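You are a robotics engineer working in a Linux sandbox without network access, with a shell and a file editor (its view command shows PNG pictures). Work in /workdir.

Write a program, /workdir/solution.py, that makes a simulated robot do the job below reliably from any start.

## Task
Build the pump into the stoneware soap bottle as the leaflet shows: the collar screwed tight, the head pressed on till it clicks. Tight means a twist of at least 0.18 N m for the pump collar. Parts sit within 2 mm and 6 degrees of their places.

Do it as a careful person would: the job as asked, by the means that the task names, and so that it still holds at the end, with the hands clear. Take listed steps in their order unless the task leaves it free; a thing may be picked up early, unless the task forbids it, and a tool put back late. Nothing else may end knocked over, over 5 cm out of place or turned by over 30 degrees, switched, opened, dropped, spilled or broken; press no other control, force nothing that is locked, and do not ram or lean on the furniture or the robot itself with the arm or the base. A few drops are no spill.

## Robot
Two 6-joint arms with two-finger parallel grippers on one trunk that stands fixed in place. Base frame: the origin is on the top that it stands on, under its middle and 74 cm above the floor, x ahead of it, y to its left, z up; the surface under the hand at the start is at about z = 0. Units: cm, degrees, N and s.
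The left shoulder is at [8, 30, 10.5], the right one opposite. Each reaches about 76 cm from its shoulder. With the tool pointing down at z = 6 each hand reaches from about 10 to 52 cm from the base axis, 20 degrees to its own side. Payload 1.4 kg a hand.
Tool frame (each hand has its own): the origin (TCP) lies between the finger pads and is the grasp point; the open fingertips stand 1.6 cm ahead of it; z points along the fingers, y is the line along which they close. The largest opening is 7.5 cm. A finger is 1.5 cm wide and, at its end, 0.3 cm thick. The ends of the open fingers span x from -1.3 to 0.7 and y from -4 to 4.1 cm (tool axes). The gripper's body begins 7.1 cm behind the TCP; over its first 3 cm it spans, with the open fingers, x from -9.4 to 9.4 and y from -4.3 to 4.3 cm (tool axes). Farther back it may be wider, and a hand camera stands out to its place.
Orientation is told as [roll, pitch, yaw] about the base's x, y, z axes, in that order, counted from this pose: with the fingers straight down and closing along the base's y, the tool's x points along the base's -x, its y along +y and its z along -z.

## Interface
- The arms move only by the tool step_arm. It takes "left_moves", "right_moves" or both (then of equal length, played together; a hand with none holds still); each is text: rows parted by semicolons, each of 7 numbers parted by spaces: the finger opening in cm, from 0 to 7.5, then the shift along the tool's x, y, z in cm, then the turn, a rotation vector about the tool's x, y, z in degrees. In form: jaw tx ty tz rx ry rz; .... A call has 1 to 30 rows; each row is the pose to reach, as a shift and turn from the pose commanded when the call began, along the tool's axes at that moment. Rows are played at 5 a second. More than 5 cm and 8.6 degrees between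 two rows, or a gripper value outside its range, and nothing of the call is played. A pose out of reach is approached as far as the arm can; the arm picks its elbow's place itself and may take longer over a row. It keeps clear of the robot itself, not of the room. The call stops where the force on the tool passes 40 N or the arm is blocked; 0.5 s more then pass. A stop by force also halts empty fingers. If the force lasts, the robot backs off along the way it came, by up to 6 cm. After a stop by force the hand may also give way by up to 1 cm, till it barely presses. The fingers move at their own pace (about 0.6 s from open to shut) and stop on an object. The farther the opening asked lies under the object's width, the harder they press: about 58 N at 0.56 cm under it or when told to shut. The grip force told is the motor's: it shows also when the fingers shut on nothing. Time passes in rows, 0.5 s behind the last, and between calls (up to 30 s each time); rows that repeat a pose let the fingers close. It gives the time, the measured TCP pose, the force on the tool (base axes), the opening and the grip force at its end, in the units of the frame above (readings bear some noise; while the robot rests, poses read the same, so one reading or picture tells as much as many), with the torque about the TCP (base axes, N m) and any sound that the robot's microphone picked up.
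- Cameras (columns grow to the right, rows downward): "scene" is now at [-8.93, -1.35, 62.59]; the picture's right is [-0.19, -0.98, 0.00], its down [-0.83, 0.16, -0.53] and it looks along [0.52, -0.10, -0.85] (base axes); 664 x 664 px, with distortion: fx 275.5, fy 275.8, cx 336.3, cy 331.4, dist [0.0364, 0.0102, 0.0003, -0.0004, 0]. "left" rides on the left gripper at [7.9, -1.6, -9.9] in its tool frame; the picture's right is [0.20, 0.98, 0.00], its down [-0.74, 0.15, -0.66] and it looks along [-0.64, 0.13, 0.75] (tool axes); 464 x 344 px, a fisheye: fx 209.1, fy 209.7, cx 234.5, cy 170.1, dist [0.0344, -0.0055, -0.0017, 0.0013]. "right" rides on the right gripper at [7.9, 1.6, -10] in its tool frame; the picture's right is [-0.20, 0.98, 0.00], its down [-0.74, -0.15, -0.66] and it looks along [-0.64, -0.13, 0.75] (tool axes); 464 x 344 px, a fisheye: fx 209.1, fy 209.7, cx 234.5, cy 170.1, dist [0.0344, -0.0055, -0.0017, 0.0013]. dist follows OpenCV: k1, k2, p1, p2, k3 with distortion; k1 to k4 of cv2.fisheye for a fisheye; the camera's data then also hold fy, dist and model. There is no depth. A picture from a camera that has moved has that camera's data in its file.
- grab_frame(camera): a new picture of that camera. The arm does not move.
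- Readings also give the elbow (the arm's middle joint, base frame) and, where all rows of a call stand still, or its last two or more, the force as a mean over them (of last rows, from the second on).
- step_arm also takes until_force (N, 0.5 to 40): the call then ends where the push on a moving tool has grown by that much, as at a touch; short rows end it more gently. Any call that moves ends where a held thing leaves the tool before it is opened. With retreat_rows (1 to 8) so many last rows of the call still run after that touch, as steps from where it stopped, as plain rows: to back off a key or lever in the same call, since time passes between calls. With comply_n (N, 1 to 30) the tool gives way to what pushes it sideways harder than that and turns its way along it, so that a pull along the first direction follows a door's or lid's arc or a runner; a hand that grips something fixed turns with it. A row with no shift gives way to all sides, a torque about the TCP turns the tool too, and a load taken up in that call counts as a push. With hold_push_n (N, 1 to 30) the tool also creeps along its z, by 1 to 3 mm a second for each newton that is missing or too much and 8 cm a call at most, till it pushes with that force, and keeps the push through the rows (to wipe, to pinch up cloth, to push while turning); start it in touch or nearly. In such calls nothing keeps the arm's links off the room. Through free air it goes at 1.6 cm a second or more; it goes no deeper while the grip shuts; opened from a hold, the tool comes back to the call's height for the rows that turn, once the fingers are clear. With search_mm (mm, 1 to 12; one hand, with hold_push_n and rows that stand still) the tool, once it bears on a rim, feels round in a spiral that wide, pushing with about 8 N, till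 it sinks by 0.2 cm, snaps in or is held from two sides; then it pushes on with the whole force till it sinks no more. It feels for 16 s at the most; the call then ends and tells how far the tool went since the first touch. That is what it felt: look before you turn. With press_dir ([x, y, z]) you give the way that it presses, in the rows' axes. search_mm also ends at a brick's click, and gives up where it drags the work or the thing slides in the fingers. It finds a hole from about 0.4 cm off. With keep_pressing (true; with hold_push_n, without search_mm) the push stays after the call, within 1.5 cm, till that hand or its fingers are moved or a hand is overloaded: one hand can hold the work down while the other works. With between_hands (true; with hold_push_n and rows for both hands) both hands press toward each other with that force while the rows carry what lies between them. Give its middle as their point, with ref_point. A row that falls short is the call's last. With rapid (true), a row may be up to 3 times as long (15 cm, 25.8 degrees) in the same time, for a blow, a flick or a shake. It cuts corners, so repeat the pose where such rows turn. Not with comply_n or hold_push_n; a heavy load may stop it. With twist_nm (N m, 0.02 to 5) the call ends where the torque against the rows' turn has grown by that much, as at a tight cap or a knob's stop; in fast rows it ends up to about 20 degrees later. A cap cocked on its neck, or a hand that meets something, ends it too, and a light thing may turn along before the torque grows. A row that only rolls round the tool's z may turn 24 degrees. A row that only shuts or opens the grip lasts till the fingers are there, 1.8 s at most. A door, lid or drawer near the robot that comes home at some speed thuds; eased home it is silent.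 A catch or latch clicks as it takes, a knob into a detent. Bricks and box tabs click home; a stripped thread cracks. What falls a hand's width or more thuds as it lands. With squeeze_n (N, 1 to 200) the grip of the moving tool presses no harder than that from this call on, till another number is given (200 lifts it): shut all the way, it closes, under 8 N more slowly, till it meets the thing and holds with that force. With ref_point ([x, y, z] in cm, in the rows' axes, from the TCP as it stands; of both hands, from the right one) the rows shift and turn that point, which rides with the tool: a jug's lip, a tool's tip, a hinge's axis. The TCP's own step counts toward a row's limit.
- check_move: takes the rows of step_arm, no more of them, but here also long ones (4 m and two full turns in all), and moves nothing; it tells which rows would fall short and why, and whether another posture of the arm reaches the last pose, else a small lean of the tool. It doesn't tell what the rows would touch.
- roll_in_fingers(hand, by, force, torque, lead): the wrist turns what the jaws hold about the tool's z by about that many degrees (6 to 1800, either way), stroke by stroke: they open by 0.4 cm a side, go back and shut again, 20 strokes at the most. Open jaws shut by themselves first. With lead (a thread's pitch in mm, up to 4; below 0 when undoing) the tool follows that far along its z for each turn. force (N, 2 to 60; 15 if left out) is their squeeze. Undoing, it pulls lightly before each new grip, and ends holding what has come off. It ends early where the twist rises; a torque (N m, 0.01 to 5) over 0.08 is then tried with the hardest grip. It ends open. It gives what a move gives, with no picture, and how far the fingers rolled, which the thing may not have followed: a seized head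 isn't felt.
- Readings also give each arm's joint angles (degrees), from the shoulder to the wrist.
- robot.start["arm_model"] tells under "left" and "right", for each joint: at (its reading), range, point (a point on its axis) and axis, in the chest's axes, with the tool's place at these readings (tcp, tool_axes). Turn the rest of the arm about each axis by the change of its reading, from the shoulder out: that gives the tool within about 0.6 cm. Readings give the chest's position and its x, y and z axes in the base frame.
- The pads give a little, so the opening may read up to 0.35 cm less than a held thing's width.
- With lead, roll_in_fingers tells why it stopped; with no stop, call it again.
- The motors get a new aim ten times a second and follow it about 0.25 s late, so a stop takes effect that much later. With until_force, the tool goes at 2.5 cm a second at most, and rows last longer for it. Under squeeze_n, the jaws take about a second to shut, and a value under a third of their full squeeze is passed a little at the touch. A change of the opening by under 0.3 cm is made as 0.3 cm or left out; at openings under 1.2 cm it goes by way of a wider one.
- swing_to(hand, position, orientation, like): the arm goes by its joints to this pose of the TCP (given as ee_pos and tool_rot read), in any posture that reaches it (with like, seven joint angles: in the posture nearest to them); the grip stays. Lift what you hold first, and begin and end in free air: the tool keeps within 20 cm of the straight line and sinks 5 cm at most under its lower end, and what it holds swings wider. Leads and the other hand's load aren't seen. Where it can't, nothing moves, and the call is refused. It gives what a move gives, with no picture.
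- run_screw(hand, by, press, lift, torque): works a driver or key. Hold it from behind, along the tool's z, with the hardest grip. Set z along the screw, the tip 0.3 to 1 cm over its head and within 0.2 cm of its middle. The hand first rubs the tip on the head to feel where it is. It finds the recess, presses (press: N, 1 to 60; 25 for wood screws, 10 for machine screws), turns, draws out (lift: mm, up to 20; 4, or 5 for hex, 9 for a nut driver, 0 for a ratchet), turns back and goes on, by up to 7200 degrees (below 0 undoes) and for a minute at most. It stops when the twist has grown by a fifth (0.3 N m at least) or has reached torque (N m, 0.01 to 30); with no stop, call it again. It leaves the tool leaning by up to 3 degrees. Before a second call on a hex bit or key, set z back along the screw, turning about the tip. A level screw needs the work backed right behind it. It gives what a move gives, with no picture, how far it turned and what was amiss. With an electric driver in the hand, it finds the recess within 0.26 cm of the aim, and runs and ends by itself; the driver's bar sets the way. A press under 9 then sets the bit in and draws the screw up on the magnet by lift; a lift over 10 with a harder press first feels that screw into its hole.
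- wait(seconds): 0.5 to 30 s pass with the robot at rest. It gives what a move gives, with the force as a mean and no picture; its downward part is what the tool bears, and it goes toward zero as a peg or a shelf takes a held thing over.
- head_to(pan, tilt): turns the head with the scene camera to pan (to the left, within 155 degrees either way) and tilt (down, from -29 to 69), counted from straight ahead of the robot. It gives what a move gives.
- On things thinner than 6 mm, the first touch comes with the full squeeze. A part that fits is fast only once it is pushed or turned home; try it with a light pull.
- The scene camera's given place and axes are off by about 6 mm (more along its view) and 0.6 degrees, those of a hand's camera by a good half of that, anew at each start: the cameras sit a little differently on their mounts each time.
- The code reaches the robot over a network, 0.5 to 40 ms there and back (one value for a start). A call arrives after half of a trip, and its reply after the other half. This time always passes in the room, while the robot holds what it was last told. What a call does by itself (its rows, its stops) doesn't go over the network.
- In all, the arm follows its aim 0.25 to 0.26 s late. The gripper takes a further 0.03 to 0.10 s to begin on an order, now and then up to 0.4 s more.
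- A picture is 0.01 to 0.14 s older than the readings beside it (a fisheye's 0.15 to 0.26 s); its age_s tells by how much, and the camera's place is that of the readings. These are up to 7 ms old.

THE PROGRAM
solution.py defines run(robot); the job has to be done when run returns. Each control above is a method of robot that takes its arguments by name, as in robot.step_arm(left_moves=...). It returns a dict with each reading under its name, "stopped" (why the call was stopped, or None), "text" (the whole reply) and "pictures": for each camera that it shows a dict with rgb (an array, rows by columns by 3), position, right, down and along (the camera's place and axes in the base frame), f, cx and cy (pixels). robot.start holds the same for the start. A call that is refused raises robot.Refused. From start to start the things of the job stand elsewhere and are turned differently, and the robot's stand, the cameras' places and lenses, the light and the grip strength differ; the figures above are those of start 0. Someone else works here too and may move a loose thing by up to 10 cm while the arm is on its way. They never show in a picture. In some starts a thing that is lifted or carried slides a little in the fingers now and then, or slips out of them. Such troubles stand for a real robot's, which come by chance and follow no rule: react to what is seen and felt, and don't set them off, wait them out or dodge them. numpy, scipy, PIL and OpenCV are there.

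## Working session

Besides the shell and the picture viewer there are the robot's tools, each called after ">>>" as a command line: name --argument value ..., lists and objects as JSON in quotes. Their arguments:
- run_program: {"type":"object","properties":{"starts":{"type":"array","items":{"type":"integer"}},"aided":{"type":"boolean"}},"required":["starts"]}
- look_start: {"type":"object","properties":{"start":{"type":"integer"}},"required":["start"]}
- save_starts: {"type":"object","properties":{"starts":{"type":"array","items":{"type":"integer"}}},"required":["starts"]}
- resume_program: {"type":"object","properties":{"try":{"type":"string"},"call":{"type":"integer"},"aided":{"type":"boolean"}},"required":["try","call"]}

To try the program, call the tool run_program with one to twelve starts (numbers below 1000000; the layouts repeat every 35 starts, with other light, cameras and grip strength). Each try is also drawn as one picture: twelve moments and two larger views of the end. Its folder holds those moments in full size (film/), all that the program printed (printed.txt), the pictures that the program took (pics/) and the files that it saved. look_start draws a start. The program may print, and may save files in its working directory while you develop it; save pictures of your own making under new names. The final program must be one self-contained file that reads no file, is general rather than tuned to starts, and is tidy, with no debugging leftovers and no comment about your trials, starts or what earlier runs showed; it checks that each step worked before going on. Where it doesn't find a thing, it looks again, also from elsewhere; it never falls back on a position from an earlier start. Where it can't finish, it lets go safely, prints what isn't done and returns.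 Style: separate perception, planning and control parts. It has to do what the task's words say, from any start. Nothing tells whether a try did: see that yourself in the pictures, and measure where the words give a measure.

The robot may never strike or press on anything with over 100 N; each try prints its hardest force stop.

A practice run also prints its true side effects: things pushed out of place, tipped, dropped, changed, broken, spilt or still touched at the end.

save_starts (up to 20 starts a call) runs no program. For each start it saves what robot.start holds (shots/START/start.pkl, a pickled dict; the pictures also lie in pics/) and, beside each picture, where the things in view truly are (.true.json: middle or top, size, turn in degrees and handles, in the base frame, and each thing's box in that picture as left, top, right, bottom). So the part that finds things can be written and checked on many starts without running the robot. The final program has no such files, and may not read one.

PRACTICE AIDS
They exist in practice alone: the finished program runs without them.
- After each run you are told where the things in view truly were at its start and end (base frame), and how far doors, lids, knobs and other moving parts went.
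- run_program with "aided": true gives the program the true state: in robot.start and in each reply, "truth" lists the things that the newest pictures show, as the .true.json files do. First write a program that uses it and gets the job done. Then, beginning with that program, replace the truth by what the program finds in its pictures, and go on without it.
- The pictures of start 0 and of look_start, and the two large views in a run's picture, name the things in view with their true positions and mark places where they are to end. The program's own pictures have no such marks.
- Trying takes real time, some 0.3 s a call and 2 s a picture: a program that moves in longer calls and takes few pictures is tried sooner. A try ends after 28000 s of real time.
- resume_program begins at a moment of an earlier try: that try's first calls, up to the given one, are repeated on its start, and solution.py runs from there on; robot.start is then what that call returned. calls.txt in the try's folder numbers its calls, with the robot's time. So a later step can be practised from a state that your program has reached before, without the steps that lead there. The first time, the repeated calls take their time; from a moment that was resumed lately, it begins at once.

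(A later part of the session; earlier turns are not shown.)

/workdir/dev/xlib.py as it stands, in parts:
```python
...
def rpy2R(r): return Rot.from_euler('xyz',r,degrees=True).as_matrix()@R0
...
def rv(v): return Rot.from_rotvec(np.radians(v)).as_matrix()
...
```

View /workdir/runs/003_start0/film.png

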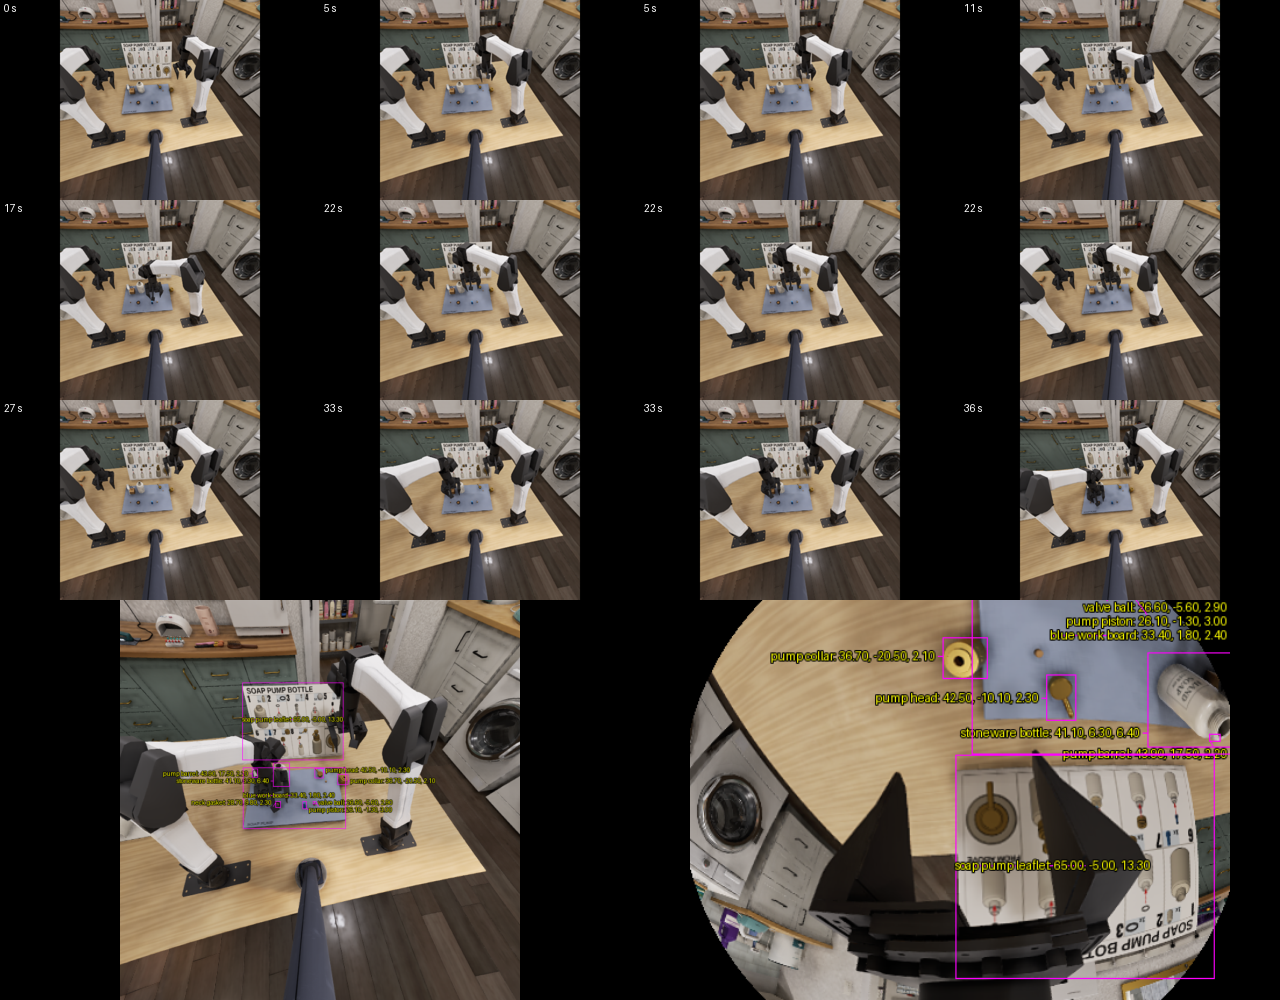

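```bash
cd /workdir; cat > dev/mont.py <<'EOF'
import sys,cv2,numpy as np
def mont(files,out,cols=3,scale=1.4,rot=False):
    ims=[]
    for f in files:
        im=cv2.imread(f) if isinstance(f,str) else f
        if rot: im=im[::-1,::-1]
        im=cv2.resize(im,None,fx=scale,fy=scale,interpolation=cv2.INTER_CUBIC)
        if isinstance(f,str): cv2.putText(im,f.split('/')[-1][:-4],(5,18),0,0.6,(0,255,255),2)
        ims.append(im)
    H=max(i.shape[0] for i in ims); W=max(i.shape[1] for i in ims)
    ims=[np.pad(i,((0,H-i.shape[0]),(0,W-i.shape[1]),(0,0))) for i in ims]
    while len(ims)%cols: ims.append(np.zeros_like(ims[0]))
    cv2.imwrite(out,np.vstack([np.hstack(ims[i:i+cols]) for i in range(0,len(ims),cols)]))
if __name__=='__main__':
    mont(sys.argv[4:],sys.argv[1],int(sys.argv[2]),float(sys.argv[3]))
EOF
cd runs/003_start0/pics; python3 /workdir/dev/mont.py /workdir/tmp/a.png 3 1.4 010_right.png 015_right.png 021_right.png 027_right.png 029_right.png 035_right.png 039_right.png 047_left.png 053_left.png
```

```text
(no output)
```

View /workdir/tmp/a.png

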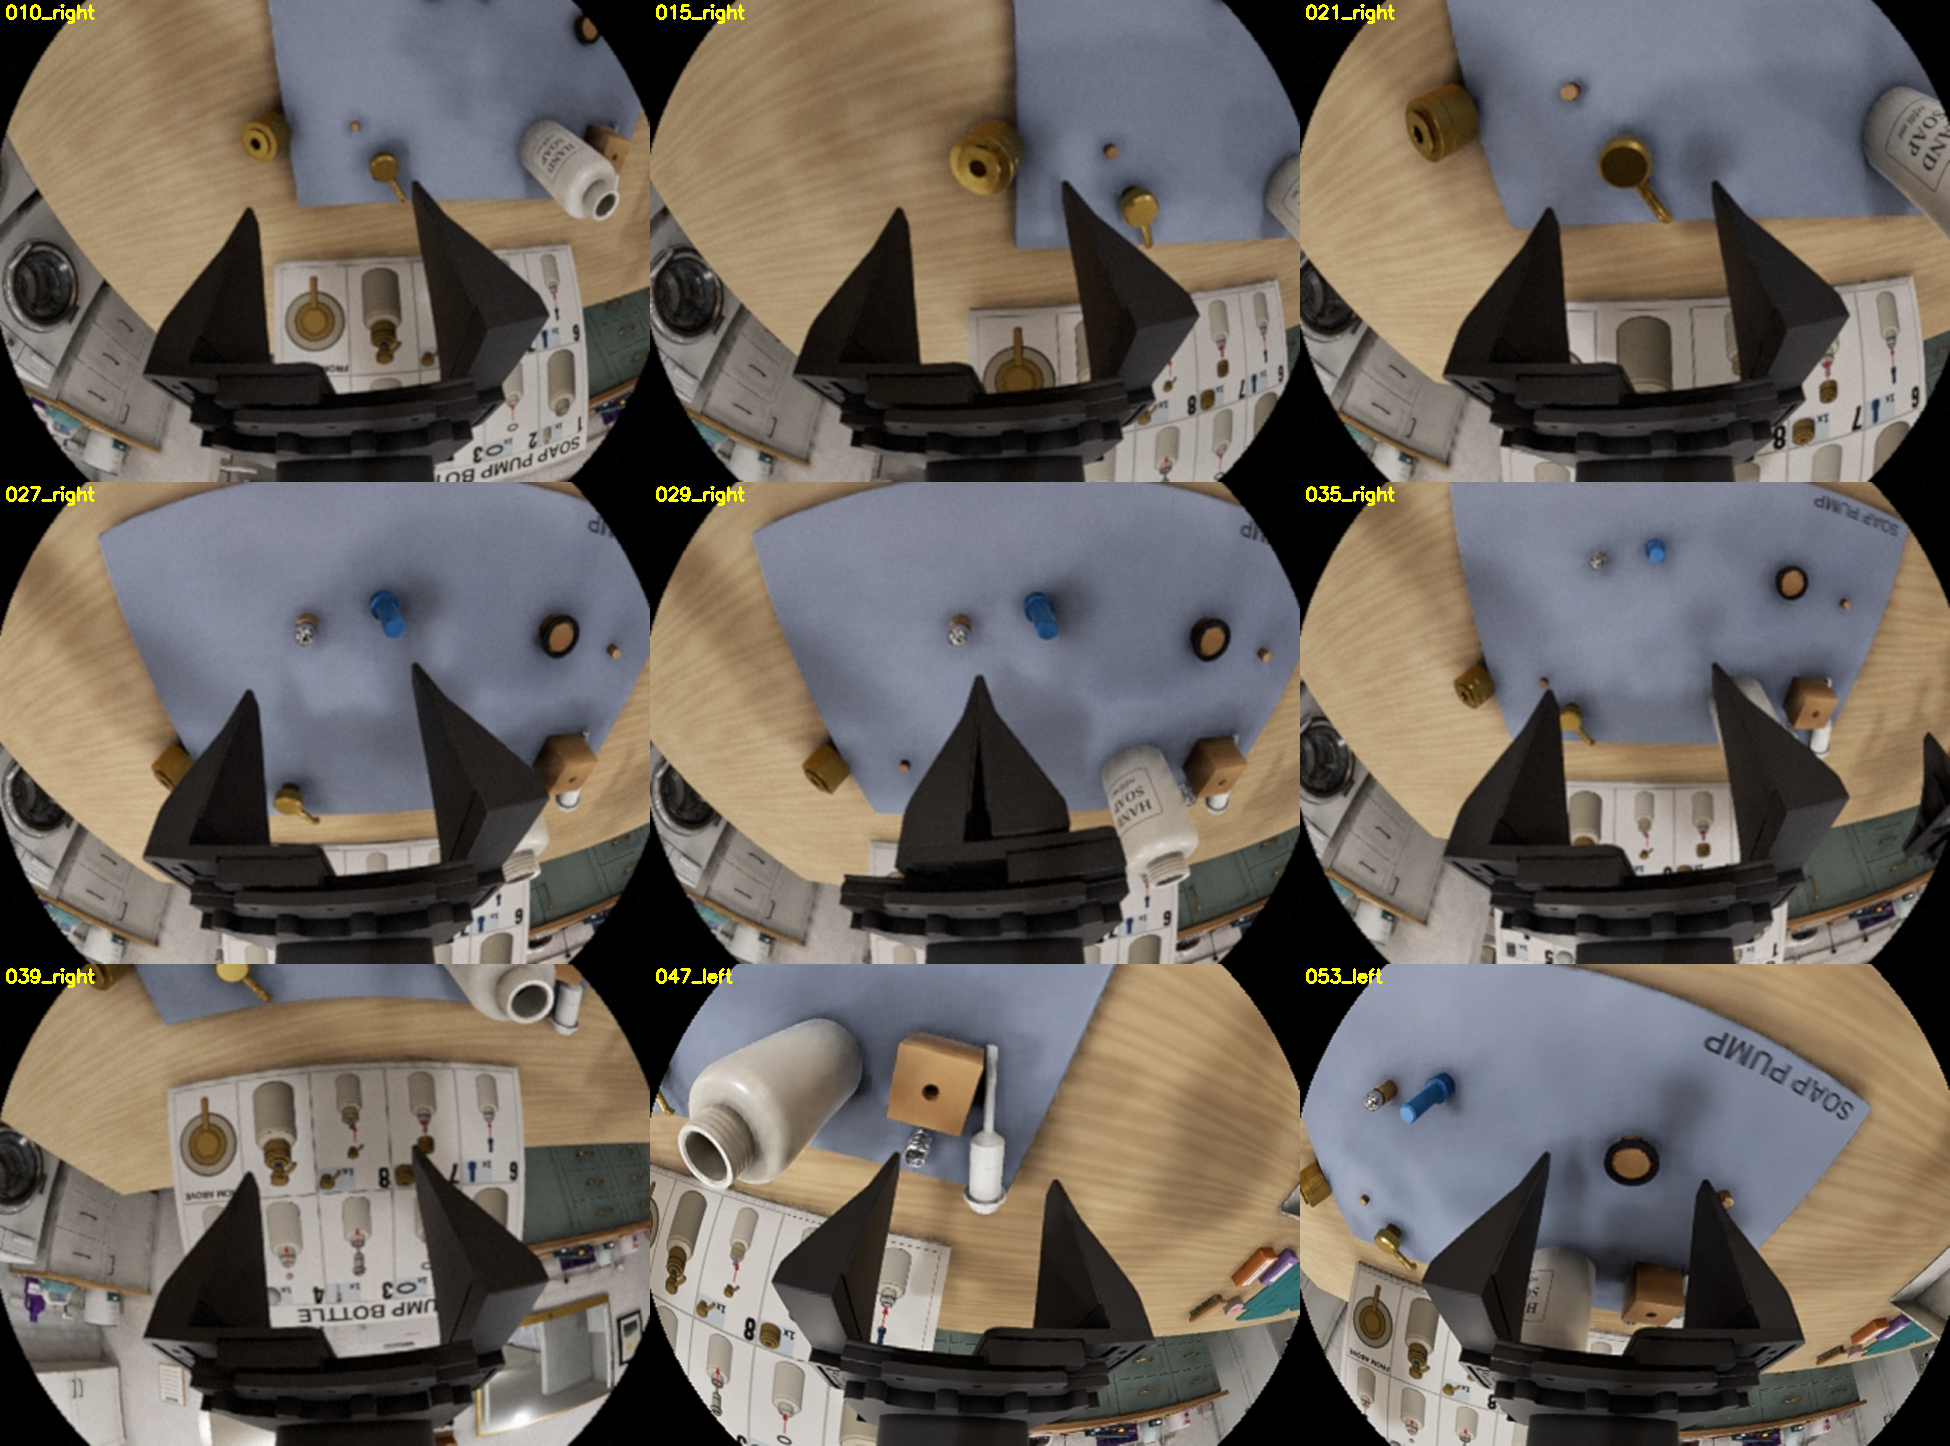

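```bash
cd /workdir; cat > tmp/k1.py <<'EOF'
import pickle,numpy as np,sys
sys.path.insert(0,'dev')
from xlib import *
np.set_printoptions(precision=3,suppress=True,linewidth=200)
Z={'left':[],'right':[]}
for i in range(40):
    s=pickle.load(open(f'shots/{i}/start.pkl','rb'))
    if i<12: print(i,s['chest position'],s['head pan, tilt'],s['pictures']['scene']['position'],[ (s['pictures'][c]['f'],s['pictures'][c]['cx'],s['pictures'][c]['rgb'].shape[:2],s['pictures'][c]['model']) for c in('scene','left','right')], s['left_ee_pos'])
    for h in Z:
        m=s['arm_model'][h]
        P=np.array(m['point'])+s['chest position'];A=np.array(m['axis']);q=np.array(m['at'])
        tcp=np.array(m['tcp'])+s['chest position'];T=np.array(m['tool_axes']).T
        q0=np.array([0,0,0,90,0,90,0.])
        # move to q0
        for j in range(7):
            if j==2: continue
            R=rv(A[j]*(q0[j]-q[j]))
            for k in range(j+1,7): P[k]=P[j]+R@(P[k]-P[j]); A[k]=R@A[k]
            tcp=P[j]+R@(tcp-P[j]);T=R@T
        Z[h].append(np.vstack([P,A,tcp,T.T]))
        p=s['pictures'][h]; Rt=rpy2R(s[h+'_tool_rot'])
        if i<6: print('   ',h,Rt.T@(p['position']-s[h+'_ee_pos']),Rt.T@p['right'],Rt.T@p['along'],p['dist'])
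for h in Z:
    print(np.hstack([np.mean(Z[h],0),np.std(Z[h],0)]))
EOF
python3 tmp/k1.py
```

```text
0 [0.0, -0.02, 10.52] [-10.8, 58.0] [-8.93 -1.35 62.59] [(275.5, 336.3, (664, 664), 'radial'), (209.1, 234.5, (344, 464), 'fisheye'), (209.1, 234.5, (344, 464), 'fisheye')] [39.77, 29.34, 11.75]
    left [ 7.898 -1.618 -9.973] [ 0.202  0.979 -0.   ] [-0.643  0.133  0.754] [ 0.034 -0.005 -0.002  0.001]
    right [ 7.876  1.61  -9.962] [-0.205  0.979 -0.   ] [-0.642 -0.134  0.755] [ 0.034 -0.005 -0.002  0.001]
1 [-0.02, -0.02, 10.47] [-0.2, 57.8] [-8.78 -0.02 62.61] [(326.8, 336.3, (664, 664), 'radial'), (209.1, 234.5, (344, 464), 'fisheye'), (209.1, 234.5, (344, 464), 'fisheye')] [39.8, 29.37, 11.73]
    left [  7.855  -1.637 -10.003] [ 0.203  0.979 -0.   ] [-0.643  0.133  0.755] [ 0.034 -0.005 -0.002  0.001]
    right [ 7.84   1.594 -9.959] [-0.204  0.979  0.001] [-0.642 -0.134  0.755] [ 0.034 -0.005 -0.002  0.001]
2 [0.01, -0.0, 10.51] [-9.7, 53.2] [-8.36 -1.3  63.23] [(335.5, 336.3, (664, 664), 'radial'), (209.1, 234.5, (344, 464), 'fisheye'), (209.1, 234.5, (344, 464), 'fisheye')] [39.53, 29.37, 12.48]
    left [  7.959  -1.648 -10.017] [0.204 0.979 0.   ] [-0.643  0.133  0.754] [ 0.034 -0.005 -0.002  0.001]
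    right [ 7.977  1.642 -9.933] [-0.203  0.979  0.   ] [-0.642 -0.133  0.755] [ 0.034 -0.005 -0.002  0.001]
3 [-0.01, -0.02, 10.51] [-6.8, 67.3] [-10.04  -0.72  61.52] [(289.5, 336.3, (664, 664), 'radial'), (209.1, 234.5, (344, 464), 'fisheye'), (209.1, 234.5, (344, 464), 'fisheye')] [39.72, 29.45, 11.73]
    left [  7.875  -1.609 -10.03 ] [0.205 0.979 0.001] [-0.642  0.134  0.754] [ 0.034 -0.005 -0.002  0.001]
    right [ 7.803  1.7   -9.958] [-0.202  0.979  0.   ] [-0.642 -0.133  0.755] [ 0.034 -0.005 -0.002  0.001]
4 [0.0, -0.01, 10.49] [-4.2, 53.1] [-8.27 -0.56 63.24] [(310.3, 336.3, (664, 664), 'radial'), (209.1, 234.5, (344, 464), 'fisheye'), (209.1, 234.5, (344, 464), 'fisheye')] [39.79, 29.39, 11.73]
    left [  7.883  -1.619 -10.031] [ 0.204  0.979 -0.001] [-0.643  0.134  0.754] [ 0.034 -0.005 -0.002  0.001]
    right [ 7.858  1.657 -9.932] [-0.201  0.98  -0.001] [-0.643 -0.131  0.754] [ 0.034 -0.005 -0.002  0.001]
5 [0.01, -0.0, 10.5] [7.9, 62.2] [-9.39  0.91 62.09] [(333.7, 336.3, (664, 664), 'radial'), (209.1, 234.5, (344, 464), 'fisheye'), (209.1, 234.5, (344, 464), 'fisheye')] [39.78, 29.36, 11.66]
    left [  7.913  -1.629 -10.011] [0.204 0.979 0.002] [-0.643  0.133  0.754] [ 0.034 -0.005 -0.002  0.001]
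    right [ 7.969  1.692 -9.936] [-0.2    0.98   0.001] [-0.643 -0.132  0.755] [ 0.034 -0.005 -0.002  0.001]
6 [-0.0, -0.01, 10.5] [-1.2, 56.4] [-8.61 -0.16 62.8 ] [(296.5, 336.3, (664, 664), 'radial'), (209.1, 234.5, (344, 464), 'fisheye'), (209.1, 234.5, (344, 464), 'fisheye')] [39.72, 29.39, 11.69]
7 [-0.03, -0.01, 10.49] [7.1, 56.8] [-8.72  0.9  62.74] [(304.9, 336.3, (664, 664), 'radial'), (209.1, 234.5, (344, 464), 'fisheye'), (209.1, 234.5, (344, 464), 'fisheye')] [39.75, 29.35, 11.72]
8 [0.0, 0.01, 10.5] [4.0, 57.5] [-8.76  0.51 62.66] [(260.9, 336.3, (664, 664), 'radial'), (209.1, 234.5, (344, 464), 'fisheye'), (209.1, 234.5, (344, 464), 'fisheye')] [39.83, 29.44, 11.84]
9 [0.01, 0.0, 10.5] [-16.9, 51.8] [-8.44 -2.3  63.41] [(330.5, 336.3, (664, 664), 'radial'), (209.1, 234.5, (344, 464), 'fisheye'), (209.1, 234.5, (344, 464), 'fisheye')] [39.77, 29.38, 11.16]
10 [0.01, -0.01, 10.5] [-13.9, 61.3] [-9.4  -1.63 62.2 ] [(271.6, 336.3, (664, 664), 'radial'), (209.1, 234.5, (344, 464), 'fisheye'), (209.1, 234.5, (344, 464), 'fisheye')] [39.71, 29.4, 11.71]
11 [0.01, 0.02, 10.5] [-9.6, 60.4] [-9.19 -1.15 62.3 ] [(329.6, 336.3, (664, 664), 'radial'), (209.1, 234.5, (344, 464), 'fisheye'), (209.1, 234.5, (344, 464), 'fisheye')] [39.73, 29.39, 11.71]
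[[ 6.    30.     6.408  0.009  0.012  0.011]
 [ 8.    29.998 10.498  0.009  0.012  0.011]
 [ 8.    29.998 10.498  0.009  0.012  0.011]
 [ 7.997 29.998 36.901  0.01   0.013  0.011]
 [32.498 29.997 42.902  0.01   0.013  0.011]
 [39.898 30.    46.852  0.009  0.013  0.011]
 [43.428 30.    42.902  0.01   0.013  0.011]
 [ 0.     0.    -1.     0.     0.     0.   ]
 [ 0.     1.     0.     0.     0.     0.   ]
 [ 0.     0.     0.     0.     0.     0.   ]
 [ 0.     1.    -0.     0.     0.     0.   ]
 [ 0.     1.    -0.     0.     0.     0.   ]
 [-0.    -0.     1.     0.     0.     0.   ]
 [-1.    -0.    -0.     0.     0.     0.   ]
 [56.529 30.    38.502  0.009  0.014  0.011]
 [ 0.    -0.    -1.     0.     0.     0.   ]
 [-0.     1.    -0.     0.     0.     0.   ]
 [ 1.     0.     0.     0.     0.     0.   ]]
[[  6.    -30.      6.408   0.009   0.012   0.011]
 [  8.    -29.998  10.498   0.009   0.012   0.011]
 [  8.    -29.998  10.498   0.009   0.012   0.011]
 [  7.997 -29.998  36.902   0.009   0.012   0.011]
 [ 32.498 -29.997  42.902   0.01    0.014   0.011]
 [ 39.897 -30.     46.852   0.01    0.013   0.011]
 [ 43.428 -30.001  42.902   0.01    0.014   0.01 ]
 [  0.      0.      1.      0.      0.      0.   ]
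 [ -0.      1.      0.      0.      0.      0.   ]
 [  0.      0.      0.      0.      0.      0.   ]
 [ -0.      1.      0.      0.      0.      0.   ]
 [ -0.      1.      0.      0.      0.      0.   ]
 [  0.     -0.     -1.      0.      0.      0.   ]
 [  1.      0.      0.      0.      0.      0.   ]
 [ 56.528 -30.     38.502   0.01    0.014   0.011]
 [  0.      0.     -1.      0.      0.      0.   ]
 [ -0.      1.      0.      0.      0.      0.   ]
 [  1.      0.      0.      0.      0.      0.   ]]
```

```bash
cd /workdir; cat > dev/kin.py <<'EOF'
import numpy as np
from scipy.spatial.transform import Rotation as Rot
D=np.pi/180
R0=np.diag([-1.,1,-1])
RT=np.array([[0,0,1.],[0,1,0],[-1,0,0]])
SIDE={'left':1,'right':-1}
LO=np.array([-148,-88,-88,-88,-88,-118.]);HI=np.array([148,118,85,88,88,118.])
def rpy2R(r): return Rot.from_euler('xyz',r,degrees=True).as_matrix()@R0
def R2rpy(R): return Rot.from_matrix(R@R0).as_euler('xyz',degrees=True)
def rv(v): return Rot.from_rotvec(np.radians(v)).as_matrix()
def lg(R): return np.degrees(Rot.from_matrix(R).as_rotvec())
def Rx(a): c,s=np.cos(a*D),np.sin(a*D); return np.array([[1,0,0],[0,c,-s],[0,s,c]])
def Ry(a): c,s=np.cos(a*D),np.sin(a*D); return np.array([[c,0,s],[0,1,0],[-s,0,c]])
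def Rz(a): c,s=np.cos(a*D),np.sin(a*D); return np.array([[c,-s,0],[s,c,0],[0,0,1]])
def chain(h,q):
    P=[np.array([6,30.*SIDE[h],6.4])];A=[np.array([0,0,1.])]
    R=Rz(q[0]); P.append(P[0]+R@[2,0,4.1]);A.append(R[:,1])
    R=R@Ry(q[1]); P.append(P[1]+R@[0,0,26.4]);A.append(R[:,1])
    R=R@Ry(q[2]); P.append(P[2]+R@[24.5,0,6]);A.append(R[:,1])
    R=R@Ry(q[3]); P.append(P[3]+R@[7.4,0,0]);A.append(R[:,2])
    R=R@Rz(q[4]); P.append(P[4]);A.append(R[:,0])
    R=R@Rx(q[5])
    return np.array(P),np.array(A),P[4]+R@[16.63,0,-4.4],R@RT
def fk(h,q): return chain(h,q)[2:]
def ik(h,p,R):
    W=p-R@[4.4,0,16.63]-[6,30.*SIDE[h],10.5]
    q0=np.arctan2(W[1],W[0])/D
    M=Rz(-q0)@R@RT.T
    q4=np.arcsin(np.clip(M[1,0],-1,1))/D; pit=np.arctan2(-M[2,0],M[0,0])/D; q5=np.arctan2(-M[1,2],M[1,1])/D
    r=np.hypot(W[0],W[1])-2-7.4*np.cos(pit*D); z=W[2]+7.4*np.sin(pit*D)
    L1,L2=26.4,np.hypot(24.5,6); d2=r*r+z*z
    c=(d2-L1*L1-L2*L2)/(2*L1*L2)
    if abs(c)>1: return None
    e=np.arccos(c); q1=(np.arctan2(r,z)-np.arctan2(L2*np.sin(e),L1+L2*c))/D
    q2=e/D-90+np.arctan2(6,24.5)/D
    return np.array([q0,q1,q2,pit-q1-q2,q4,q5])
def margin(q): return -99 if q is None else min((q-LO).min(),(HI-q).min())
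def readq(h,d):
    a=d[h+'_joint angles'];s=-SIDE[h]
    return np.array([s*a[0],a[1],a[3]-90,a[4],-s*(a[5]-90),s*a[6]])
def tool_R(az,inc,flip=0):
    """tool z leans by inc towards azimuth az; flip=0 camera below/behind, 1 camera on top"""
    return Rz(az)@Ry(-inc)@R0@Rz(180*flip)
MOUNT={h:(np.array([7.9,-1.63*SIDE[h],-10.0]),None) for h in SIDE}
def _m(h):
    s=SIDE[h]; r=np.array([0.2035*s,0.979,0]);r/=np.linalg.norm(r); a=np.array([-0.6425,0.1335*s,0.7547]);a-=r*(a@r);a/=np.linalg.norm(a)
    return MOUNT[h][0],np.stack([r,np.cross(a,r),a],1)
MOUNT={h:_m(h) for h in SIDE}
EOF
cat > tmp/k2.py <<'EOF'
import pickle,sys
sys.path.insert(0,'dev')
from kin import *
np.set_printoptions(precision=2,suppress=True,linewidth=200)
L=pickle.load(open('runs/003_start0/log.pkl','rb'))
for n,kw,d in L[:40:3]:
    if 'right_ee_pos' in d:
        for h in SIDE:
            q=readq(h,d);p,R=fk(h,q); Rm=rpy2R(d[h+'_tool_rot'])
            print(h,p-d[h+'_ee_pos'],lg(R@Rm.T),ik(h,np.array(d[h+'_ee_pos']),Rm)-q)
# max height for lean
for r in (20,25,30,35,40,45,50,55):
    out=[]
    for az,inc,fl in[(0,0,0),(0,15,0),(0,25,0),(0,35,0),(90,20,0),(90,30,0),(90,45,0),(60,30,0),(90,20,1),(90,30,1),(90,45,1),(75,30,1),(75,45,1),(90,90,1)]:
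        zs=[z for z in np.arange(0,45,.5) if margin(ik('right',np.array([6+r,-30,z]),tool_R(az,inc,fl)))>2]
        out.append('%4.1f-%4.1f'%(min(zs),max(zs)) if zs else '    -    ')
    print(r,*out)
EOF
python3 tmp/k2.py
```

```text
left [ 0.01  0.04 -0.04] [0.   0.01 0.1 ] [-0.07 -0.02 -0.06  0.07 -0.    0.03]
right [-0.02 -0.01 -0.03] [-0.01  0.11  0.  ] [ 0.01 -0.06 -0.   -0.05  0.01  0.01]
left [-0.    0.01 -0.04] [ 0.    0.01 -0.  ] [-0.02  0.   -0.09  0.08 -0.   -0.02]
right [ 0.01  0.03 -0.02] [-0.02  0.01  0.  ] [-0.05 -0.02 -0.02  0.03  0.01 -0.05]
left [-0.    0.01 -0.04] [ 0.    0.01 -0.  ] [-0.02  0.   -0.09  0.08 -0.   -0.02]
right [-0.   -0.03 -0.03] [ 0.03  0.05 -0.1 ] [ 0.07  0.03 -0.11  0.05 -0.05 -0.03]
left [-0.    0.01 -0.04] [ 0.    0.01 -0.  ] [-0.02  0.   -0.09  0.08 -0.   -0.02]
right [0.02 0.02 0.  ] [-0.07 -0.01  0.09] [-0.07 -0.07  0.1  -0.04  0.07  0.02]
left [-0.    0.   -0.04] [ 0.    0.01 -0.  ] [-0.    0.   -0.09  0.08 -0.   -0.  ]
right [ 0.03 -0.    0.02] [ 0.03 -0.06 -0.11] [ 0.03  0.02  0.01  0.03 -0.   -0.08]
left [-0.    0.01 -0.04] [ 0.    0.01 -0.  ] [-0.02  0.   -0.09  0.08 -0.   -0.02]
right [-0.05  0.05  0.05] [ 0.07 -0.01  0.1 ] [-0.07  0.1  -0.06  0.   -0.06  0.03]
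left [-0.    0.01 -0.04] [ 0.    0.01 -0.  ] [-0.02  0.   -0.09  0.08 -0.   -0.02]
right [0.02 0.02 0.01] [ 0.01 -0.02 -0.  ] [-0.01 -0.03  0.06 -0.01  0.01 -0.01]
left [-0.    0.   -0.04] [ 0.    0.01 -0.  ] [-0.    0.   -0.09  0.08 -0.   -0.  ]
right [-0.03  0.   -0.01] [-0.04  0.04 -0.  ] [-0.04 -0.01 -0.01 -0.04  0.01 -0.04]
left [-0.    0.   -0.04] [ 0.    0.01 -0.  ] [-0.    0.   -0.09  0.08 -0.   -0.  ]
right [ 0.01  0.01 -0.02] [-0.03  0.01 -0.  ] [-0.01 -0.05  0.04 -0.01  0.01 -0.02]
left [-0.    0.   -0.04] [ 0.    0.01 -0.  ] [-0.    0.   -0.09  0.08 -0.   -0.  ]
right [-0.03 -0.01 -0.04] [-0.09  0.04  0.01] [-0.04  0.03 -0.14  0.02  0.06 -0.01]
left [-0.    0.   -0.04] [ 0.    0.01 -0.  ] [-0.    0.   -0.09  0.08 -0.   -0.  ]
right [ 0.01 -0.03  0.  ] [-0.01  0.06  0.01] [ 0.06 -0.08  0.12 -0.09 -0.01  0.06]
left [ 0.01 -0.    0.02] [-0.04 -0.04 -0.  ] [-0.02  0.01  0.03  0.01  0.04 -0.02]
right [ 0.02 -0.02 -0.02] [-0.05 -0.   -0.06] [ 0.03 -0.04  0.02  0.01  0.05 -0.03]
20  0.0-17.0  0.0-22.0  0.0-26.0  0.0-30.0  0.0-15.0  0.0-13.0     -      0.0-19.5  0.0-15.0  0.0-14.5  0.0-12.5  0.0-16.0  0.0-15.0     -    
25  0.0-17.0  0.0-23.0  0.0-27.0  0.0-31.5  0.0-16.0  0.0-14.5     -      0.0-21.5  0.0-16.0  0.0-15.0  0.0-13.0  0.0-18.0  0.0-17.5     -    
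30  0.0-16.0  0.0-22.5  0.0-27.5  0.0-32.0  0.0-15.5  0.0-14.5  0.0-11.5  0.0-22.0  0.0-16.0  0.0-15.5  0.0-13.0  0.0-19.0  0.0-19.0     -    
35  0.0-13.5  0.0-21.5  0.0-26.5  0.0-31.5  0.0-14.5  0.0-13.5  0.0-10.5  0.0-22.0  0.0-15.0  0.0-14.5  0.0-12.0  0.0-19.0  0.0-19.5     -    
40  0.0-10.0  0.0-19.5  0.0-25.0  0.0-30.5  0.0-12.5  0.0-11.5  0.0- 8.5  0.0-20.5  0.0-13.0  0.0-12.0  0.0- 9.5  0.0-18.0  0.0-19.0     -    
45  0.0- 4.0  0.0-15.5  0.0-22.0  0.0-27.5  0.0- 9.0  0.0- 8.0  0.0- 5.0  0.0-17.5  0.0- 9.0  0.0- 8.0  0.0- 5.0  0.0-15.5  0.0-17.0     -    
50     -      0.0- 9.0  0.0-17.0  0.0-23.0  0.0- 2.5  0.0- 1.0     -      0.0-12.5  0.0- 1.5     -         -      0.0-10.5  0.0-12.5     -    
55     -         -      0.0- 8.5  0.0-17.0     -         -         -      0.0- 2.5     -         -         -         -      0.0- 0.5     -    
```

```bash
cd /workdir; cat > dev/xlib.py <<'EOF'
import cv2, pickle, time, os
class X:
    def __init__(s,robot):
        s.r=robot; s.last=robot.start; s.log=[('start',{},dict(robot.start))]
        s.jaw={h:s.last[h+'_finger_gap'] for h in SIDE}
        s.cmd={h:s.pose(h) for h in SIDE}
        s.truth={t['name']:t for t in robot.start.get('truth',[])}
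    def call(s,name,**kw):
        d=getattr(s.r,name)(**kw)
        o={k:v for k,v in d.items() if k!='pictures'}
        if name=='grab_frame': o['pictures']={c:dict(p) for c,p in d['pictures'].items()}; o['state']={k:v for k,v in s.last.items() if k!='pictures'}
        o['cmd']=dict(s.cmd)
        s.log.append((name,kw,o))
        if 'left_ee_pos' in d: s.last=d
        for t in d.get('truth',[]): s.truth[t['name']]=t
        return d
    def pose(s,h): return np.array(s.last[h+'_ee_pos'],float),rpy2R(s.last[h+'_tool_rot'])
    def q(s,h): return ik(h,*s.pose(h))
    def qc(s,h): return ik(h,*s.cmd[h])
    def play(s,h,poses,jaw=None,**kw):
        if jaw is not None: s.jaw[h]=jaw
        for i in range(0,len(poses),30):
            p0,Ra=s.cmd[h]
            rows=';'.join(' '.join('%.4f'%v for v in [s.jaw[h],*(Ra.T@(p-p0)),*lg(Ra.T@R)]) for p,R in poses[i:i+30])
            s.cmd[h]=poses[i:i+30][-1]
            d=s.call('step_arm',**{h+'_moves':rows},**kw)
            if d['stopped'] or 'out of reach' in d['text']:
                print('STOP',d['stopped'],[l for l in d['text'].split('\n') if 'reach' in l]); s.cmd[h]=s.pose(h); break
        return d
    def jpath(s,h,q0,q1,step=3.,ang=7.):
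        n=1
        while True:
            ps=[fk(h,q0+(q1-q0)*k/n) for k in range(n+1)]
            if all(np.linalg.norm(a[0]-b[0])<=step and np.linalg.norm(lg(a[1].T@b[1]))<=ang for a,b in zip(ps,ps[1:])): return ps[1:]
            n+=1
    def jmove(s,h,q,**kw): return s.play(h,s.jpath(h,s.qc(h),q),**kw)
    def lin(s,h,p,R,step=3.,ang=7.,**kw):
        p0,Ra=s.cmd[h]; p=np.array(p,float); w=lg(Ra.T@R)
        n=max(1,int(np.ceil(max(np.linalg.norm(p-p0)/step,np.linalg.norm(w)/ang))))
        return s.play(h,[(p0+(p-p0)*k/n,Ra@rv(w*k/n)) for k in range(1,n+1)],**kw)
    def pic(s,c,wait=False):
        return s.call('grab_frame',camera=c)
    def save(s,name='log.pkl'): pickle.dump(s.log,open(name,'wb'))
np.set_printoptions(precision=2,suppress=True,linewidth=200)
EOF
cat > dev/e2.py <<'EOF'
def run(robot):
    x=X(robot); h='right'
    p=np.array([30,-25,14.]);R=tool_R(15,15)
    d=x.call('swing_to',hand=h,position=list(p),orientation=list(R2rpy(R)))
    print(d['text']); x.cmd[h]=(p,R)
    q0=ik(h,p,R); print(q0,'err',x.q(h)-q0)
    for sg in(1,-1,1,-1):
        x.jmove(h,q0+3*sg); e1=x.q(h)-q0-3*sg; x.jmove(h,q0); e=x.q(h)-q0
        x.call('wait',seconds=1.0)
        print('from',sg,e1,e,x.q(h)-q0,x.last[h+'_contact_force'])
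    for k in list(np.arange(0.25,2.1,.25))+list(np.arange(1.75,-2.1,-.25)):
        x.jmove(h,q0+k); print('step',k,x.q(h)-q0,x.last[h+'_contact_force'],x.last[h+'_moment'])
    for amp,n,rep in[(2,10,1),(3,14,1),(2,14,2),(3,28,1)]:
        for sg in(1,-1):
            x.jmove(h,q0+3*sg)
            ps=[]
            for k in range(n): ps+=[fk(h,q0+amp*(1-k/n)*(-1)**k*-sg*np.array([.7,.7,.7,1,1,1]))]*rep
            try:
                x.play(h,ps+[fk(h,q0)]); print('dither',amp,n,rep,sg,x.q(h)-q0,x.pose(h)[0]-p,x.last[h+'_contact_force'])
            except robot.Refused as e: print(e); x.cmd[h]=fk(h,q0+3*sg)
    x.save()
EOF
cat dev/kin.py dev/xlib.py dev/e2.py > solution.py
```

```text
(no output)
```

>>> run_program --starts '[12]' --aided true

```text
start 12: the program ran to its end; ended at 41 s after 53 calls; force stops 0; side effects: none; picture: runs/004_start12/film.png
truly, at the start (base frame, cm): stoneware bottle middle [29.0, -8.0, 6.4], turned -90.0 degrees; neck gasket middle [22.5, -0.5, 2.3], turned -90.0 degrees; pump barrel middle [43.6, -6.3, 1.5], turned -149.0 degrees; valve ball middle [22.0, -16.0, 2.9], turned -90.0 degrees; pump spring middle [14.8, -2.7, 2.3], turned -52.0 degrees; pump piston middle [34.5, -15.5, 3.0], turned -90.0 degrees; pump collar middle [16.7, 5.0, 2.7], turned -92.0 degrees; pump head middle [25.5, 6.9, 2.3], turned 76.0 degrees; salts carton middle [49.5, 50.5, 1.0], turned -175.0 degrees; soap pump leaflet middle [57.6, -9.4, 13.3], turned -93.0 degrees; blue work board middle [28.0, -8.0, 2.4], turned -90.0 degrees; nail brush middle [61.0, 50.5, 1.1], turned 170.0 degrees; lavender soap middle [49.0, 58.5, 1.1], turned 175.0 degrees; gift box leaflet middle [30.1, 65.0, 13.3], turned 90.0 degrees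; balm tin middle [60.5, 58.5, 1.0], turned 90.0 degrees; upper deck middle [13.5, 60.0, 1.0], turned -90.0 degrees
truly, at the end (base frame, cm): stoneware bottle middle [29.0, -8.0, 6.4], turned -90.0 degrees; neck gasket middle [22.5, -0.5, 2.3], turned -90.0 degrees; pump barrel middle [43.6, -6.3, 1.5], turned -149.0 degrees; valve ball middle [22.0, -16.0, 2.9], turned -90.0 degrees; pump spring middle [14.8, -2.7, 2.3], turned -52.0 degrees; pump piston middle [34.5, -15.5, 3.0], turned -90.0 degrees; pump collar middle [16.7, 5.0, 2.7], turned -92.0 degrees; pump head middle [25.5, 6.9, 2.3], turned 76.0 degrees; blue work board middle [28.0, -8.0, 2.4], turned -90.0 degrees; salts carton middle [49.5, 50.5, 1.0], turned -175.0 degrees; nail brush middle [61.0, 50.5, 1.1], turned 170.0 degrees; soap pump leaflet middle [57.6, -9.4, 13.3], turned -93.0 degrees; lavender soap middle [49.0, 58.5, 1.1], turned 175.0 degrees; gift box leaflet middle [30.1, 65.0, 13.3], turned 90.0 degrees; balm tin middle [60.5, 58.5, 1.0], turned 90.0 degrees; upper deck middle [13.5, 60.0, 1.0], turned -90.0 degrees
0.1, 0.4, -0.6]
from -1 [0.65 0.61 1.08 1.   0.98 1.19] [ 0.   -0.48 -0.85 -1.05 -1.12 -0.44] [-0.01 -0.46 -0.86 -0.52 -0.74 -0.17] [-0.1, 0.3, 0.9]
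step 0.25 [ 0.35 -0.54 -0.34 -0.56 -0.79  0.26] [0.2, 0.2, 0.2] [-0.03, -0.05, 0.01]
step 0.5 [ 0.54 -0.24 -0.3  -0.28 -0.5   0.53] [-0.1, 0.4, 0.5] [-0.05, 0.02, 0.0]
step 0.75 [ 0.63 -0.06  0.1  -0.15 -0.16  0.61] [0.2, 0.1, 0.8] [0.01, -0.04, -0.02]
step 1.0 [ 0.84  0.28  0.45 -0.02  0.3   0.61] [0.4, 0.0, 1.6] [-0.02, -0.06, 0.02]
step 1.25 [0.87 0.71 0.45 0.46 0.71 0.82] [0.0, 0.2, -0.7] [-0.01, -0.05, 0.03]
step 1.5 [1.13 1.   0.48 0.85 1.   1.17] [0.9, -0.6, 0.6] [-0.01, -0.02, 0.03]
step 1.75 [1.23 1.22 0.78 1.03 1.22 1.45] [0.2, 0.0, 0.7] [-0.04, 0.02, -0.02]
step 2.0 [1.79 1.49 1.11 1.33 1.26 1.6 ] [-0.6, 0.2, 0.9] [0.0, -0.04, 0.0]
step 1.75 [1.75 1.53 1.09 1.41 1.26 1.57] [-1.0, -0.4, 0.4] [-0.01, -0.02, 0.02]
step 1.5 [1.7  1.54 1.08 1.41 1.27 1.52] [0.0, 0.2, 0.2] [0.0, -0.01, 0.02]
step 1.25 [1.43 1.55 0.99 1.5  1.29 1.45] [0.2, 0.1, 0.1] [0.0, -0.02, -0.03]
step 1.0 [1.44 1.49 1.04 1.41 1.19 1.46] [0.3, 0.1, -0.3] [0.04, 0.02, 0.0]
step 0.75 [1.21 1.51 0.99 1.43 1.11 1.33] [0.4, 0.8, -0.7] [0.01, 0.04, -0.02]
step 0.5 [1.   1.29 1.04 1.31 1.1  0.94] [0.5, 0.4, -0.1] [0.01, 0.04, -0.04]
step 0.25 [0.84 0.91 1.1  1.13 0.78 0.68] [-0.8, -0.3, -1.1] [0.01, 0.01, 0.0]
step 0.0 [0.44 0.96 0.76 1.1  0.43 0.49] [0.4, 1.5, -0.5] [0.03, 0.03, 0.01]
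step -0.25 [0.31 0.62 0.8  0.59 0.24 0.18] [-0.2, 0.6, -1.0] [0.05, 0.05, -0.03]
step -0.5 [ 0.23  0.34  0.46  0.4  -0.12  0.21] [-0.5, 1.0, -0.9] [0.0, 0.0, 0.02]
step -0.75 [-0.4   0.03  0.33  0.03 -0.12 -0.39] [0.5, 1.6, -0.1] [0.0, 0.01, -0.03]
step -1.0 [-0.37 -0.14  0.16 -0.26 -0.57 -0.45] [-0.5, 0.6, -1.2] [0.05, 0.04, 0.0]
step -1.25 [-0.85 -0.43 -0.2  -0.31 -0.7  -0.52] [0.3, 0.6, -0.9] [0.04, 0.03, 0.01]
step -1.5 [-1.09 -0.48 -0.64 -0.44 -0.83 -0.93] [-0.3, 0.4, -1.4] [0.02, 0.02, -0.03]
step -1.75 [-1.27 -0.77 -0.91 -0.61 -1.17 -1.27] [-0.1, 0.2, -1.4] [0.05, 0.02, 0.01]
step -2.0 [-1.49 -0.93 -1.12 -0.88 -1.49 -1.37] [-0.6, 1.2, -1.4] [0.01, 0.05, -0.03]
row 1 steps farther than a row can; nothing moved
row 1 steps farther than a row can; nothing moved
row 1 steps farther than a row can; nothing moved
row 1 steps farther than a row can; nothing moved
row 1 steps farther than a row can; nothing moved
row 1 steps farther than a row can; nothing moved
row 1 steps farther than a row can; nothing moved
row 1 steps farther than a row can; nothing moved
```

```bash
cd /workdir; cat runs/*_start12/printed.txt
```

```text
time_s: 1.2
left_ee_pos: [39.81, 29.33, 11.61]
left_tool_rot: [-0.8, 0.2, 0.1]
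left_contact_force: [0.1, 0.1, -0.3]
left_moment: [-0.01, -0.03, 0.02]
left_finger_gap: 7.5
left_grasp_force: 0.0
left_joint angles: [0.6, 24.9, 0.0, 76.2, 79.1, 89.2, 0.7]
left_elbow: [19.09, 29.9, 34.51]
right_ee_pos: [29.39, -25.22, 14.23]
right_tool_rot: [0.5, -12.8, 13.9]
right_contact_force: [0.6, -0.2, 0.1]
right_moment: [0.02, 0.05, 0.0]
right_finger_gap: 7.5
right_grasp_force: 0.0
right_joint angles: [11.3, -9.3, 0.0, 108.3, 68.3, 89.0, -2.5]
right_elbow: [3.81, -30.41, 36.59]
chest position: [-0.0, -0.01, 10.49]
chest axes: [[1.0, 0.0, 0.0], [0.0, 1.0, 0.0], [0.0, 0.0, 1.0]]
head pan, tilt: [-6.8, 53.1]
[ 11.76 -10.05  19.59  65.48   0.84  -3.13] err [-0.49  0.7  -1.23  2.74  0.24  0.56]
from 1 [-0.35 -0.58 -0.69 -1.   -0.8  -0.85] [0.48 0.94 1.37 0.73 1.01 1.02] [0.4  0.91 1.2  0.42 0.71 0.65] [0.9, 0.9, -0.4]
from -1 [0.53 0.35 1.34 0.97 0.72 1.08] [-0.49 -0.71 -0.73 -1.03 -0.74 -1.  ] [-0.37 -0.68 -0.61 -0.65 -0.5  -0.61] [1.2, -0.7, 0.6]
from 1 [-0.29 -0.78 -0.49 -1.11 -1.1  -0.79] [0.43 0.76 1.16 1.02 1.02 0.97] [0.36 0.79 0.96 0.78 0.64 0.51] [0.1, 0.4, -0.6]
from -1 [0.65 0.61 1.08 1.   0.98 1.19] [ 0.   -0.48 -0.85 -1.05 -1.12 -0.44] [-0.01 -0.46 -0.86 -0.52 -0.74 -0.17] [-0.1, 0.3, 0.9]
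step 0.25 [ 0.35 -0.54 -0.34 -0.56 -0.79  0.26] [0.2, 0.2, 0.2] [-0.03, -0.05, 0.01]
step 0.5 [ 0.54 -0.24 -0.3  -0.28 -0.5   0.53] [-0.1, 0.4, 0.5] [-0.05, 0.02, 0.0]
step 0.75 [ 0.63 -0.06  0.1  -0.15 -0.16  0.61] [0.2, 0.1, 0.8] [0.01, -0.04, -0.02]
step 1.0 [ 0.84  0.28  0.45 -0.02  0.3   0.61] [0.4, 0.0, 1.6] [-0.02, -0.06, 0.02]
step 1.25 [0.87 0.71 0.45 0.46 0.71 0.82] [0.0, 0.2, -0.7] [-0.01, -0.05, 0.03]
step 1.5 [1.13 1.   0.48 0.85 1.   1.17] [0.9, -0.6, 0.6] [-0.01, -0.02, 0.03]
step 1.75 [1.23 1.22 0.78 1.03 1.22 1.45] [0.2, 0.0, 0.7] [-0.04, 0.02, -0.02]
step 2.0 [1.79 1.49 1.11 1.33 1.26 1.6 ] [-0.6, 0.2, 0.9] [0.0, -0.04, 0.0]
step 1.75 [1.75 1.53 1.09 1.41 1.26 1.57] [-1.0, -0.4, 0.4] [-0.01, -0.02, 0.02]
step 1.5 [1.7  1.54 1.08 1.41 1.27 1.52] [0.0, 0.2, 0.2] [0.0, -0.01, 0.02]
step 1.25 [1.43 1.55 0.99 1.5  1.29 1.45] [0.2, 0.1, 0.1] [0.0, -0.02, -0.03]
step 1.0 [1.44 1.49 1.04 1.41 1.19 1.46] [0.3, 0.1, -0.3] [0.04, 0.02, 0.0]
step 0.75 [1.21 1.51 0.99 1.43 1.11 1.33] [0.4, 0.8, -0.7] [0.01, 0.04, -0.02]
step 0.5 [1.   1.29 1.04 1.31 1.1  0.94] [0.5, 0.4, -0.1] [0.01, 0.04, -0.04]
step 0.25 [0.84 0.91 1.1  1.13 0.78 0.68] [-0.8, -0.3, -1.1] [0.01, 0.01, 0.0]
step 0.0 [0.44 0.96 0.76 1.1  0.43 0.49] [0.4, 1.5, -0.5] [0.03, 0.03, 0.01]
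step -0.25 [0.31 0.62 0.8  0.59 0.24 0.18] [-0.2, 0.6, -1.0] [0.05, 0.05, -0.03]
step -0.5 [ 0.23  0.34  0.46  0.4  -0.12  0.21] [-0.5, 1.0, -0.9] [0.0, 0.0, 0.02]
step -0.75 [-0.4   0.03  0.33  0.03 -0.12 -0.39] [0.5, 1.6, -0.1] [0.0, 0.01, -0.03]
step -1.0 [-0.37 -0.14  0.16 -0.26 -0.57 -0.45] [-0.5, 0.6, -1.2] [0.05, 0.04, 0.0]
step -1.25 [-0.85 -0.43 -0.2  -0.31 -0.7  -0.52] [0.3, 0.6, -0.9] [0.04, 0.03, 0.01]
step -1.5 [-1.09 -0.48 -0.64 -0.44 -0.83 -0.93] [-0.3, 0.4, -1.4] [0.02, 0.02, -0.03]
step -1.75 [-1.27 -0.77 -0.91 -0.61 -1.17 -1.27] [-0.1, 0.2, -1.4] [0.05, 0.02, 0.01]
step -2.0 [-1.49 -0.93 -1.12 -0.88 -1.49 -1.37] [-0.6, 1.2, -1.4] [0.01, 0.05, -0.03]
row 1 steps farther than a row can; nothing moved
row 1 steps farther than a row can; nothing moved
row 1 steps farther than a row can; nothing moved
row 1 steps farther than a row can; nothing moved
row 1 steps farther than a row can; nothing moved
row 1 steps farther than a row can; nothing moved
row 1 steps farther than a row can; nothing moved
row 1 steps farther than a row can; nothing moved
```

```bash
cd /workdir; cat > dev/e2.py <<'EOF'
def run(robot):
    x=X(robot); h='right'
    p=np.array([33,-22,16.]);R=tool_R(15,25)
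    d=x.call('swing_to',hand=h,position=list(p),orientation=list(R2rpy(R)))
    x.cmd[h]=(p,R)
    q0=ik(h,p,R); print(q0,'err',x.q(h)-q0)
    x.jmove(h,q0+3);x.jmove(h,q0);print(x.q(h)-q0)
    for t in(.5,.5,1,1,2,4,8,16):
        x.call('wait',seconds=t); print('wait',t,x.q(h)-q0)
    for amp,n,rep in[(1.5,10,1),(2,14,1),(1.5,14,2),(2,28,1),(1.5,9,3)]:
        for sg in(1,-1):
            x.jmove(h,q0+3*sg);x.jmove(h,q0)
            ps=[]
            for k in range(n): ps+=[fk(h,q0+amp*(1-k/n)*(-1)**k*-sg*np.array([.6,.8,-1,1,1,1]))]*rep
            x.play(h,ps+[fk(h,q0)]); print('dither',amp,n,rep,sg,x.q(h)-q0,x.pose(h)[0]-p,x.last[h+'_contact_force'])
            x.call('wait',seconds=2); print('      wait',x.q(h)-q0,x.pose(h)[0]-p)
    rng=np.random.default_rng(0)
    for t in range(4):
        qt=q0+rng.normal(size=6)*(3 if t%2==0 else .5); qc=x.qc(h)+qt-x.q(h)
        for i in range(8):
            x.jmove(h,qc); e=qt-x.q(h); print('int',t,i,e,fk(h,qt)[0]-x.pose(h)[0]); qc=qc+e
    x.save()
EOF
cat dev/kin.py dev/xlib.py dev/e2.py > solution.py
```

```text
(no output)
```

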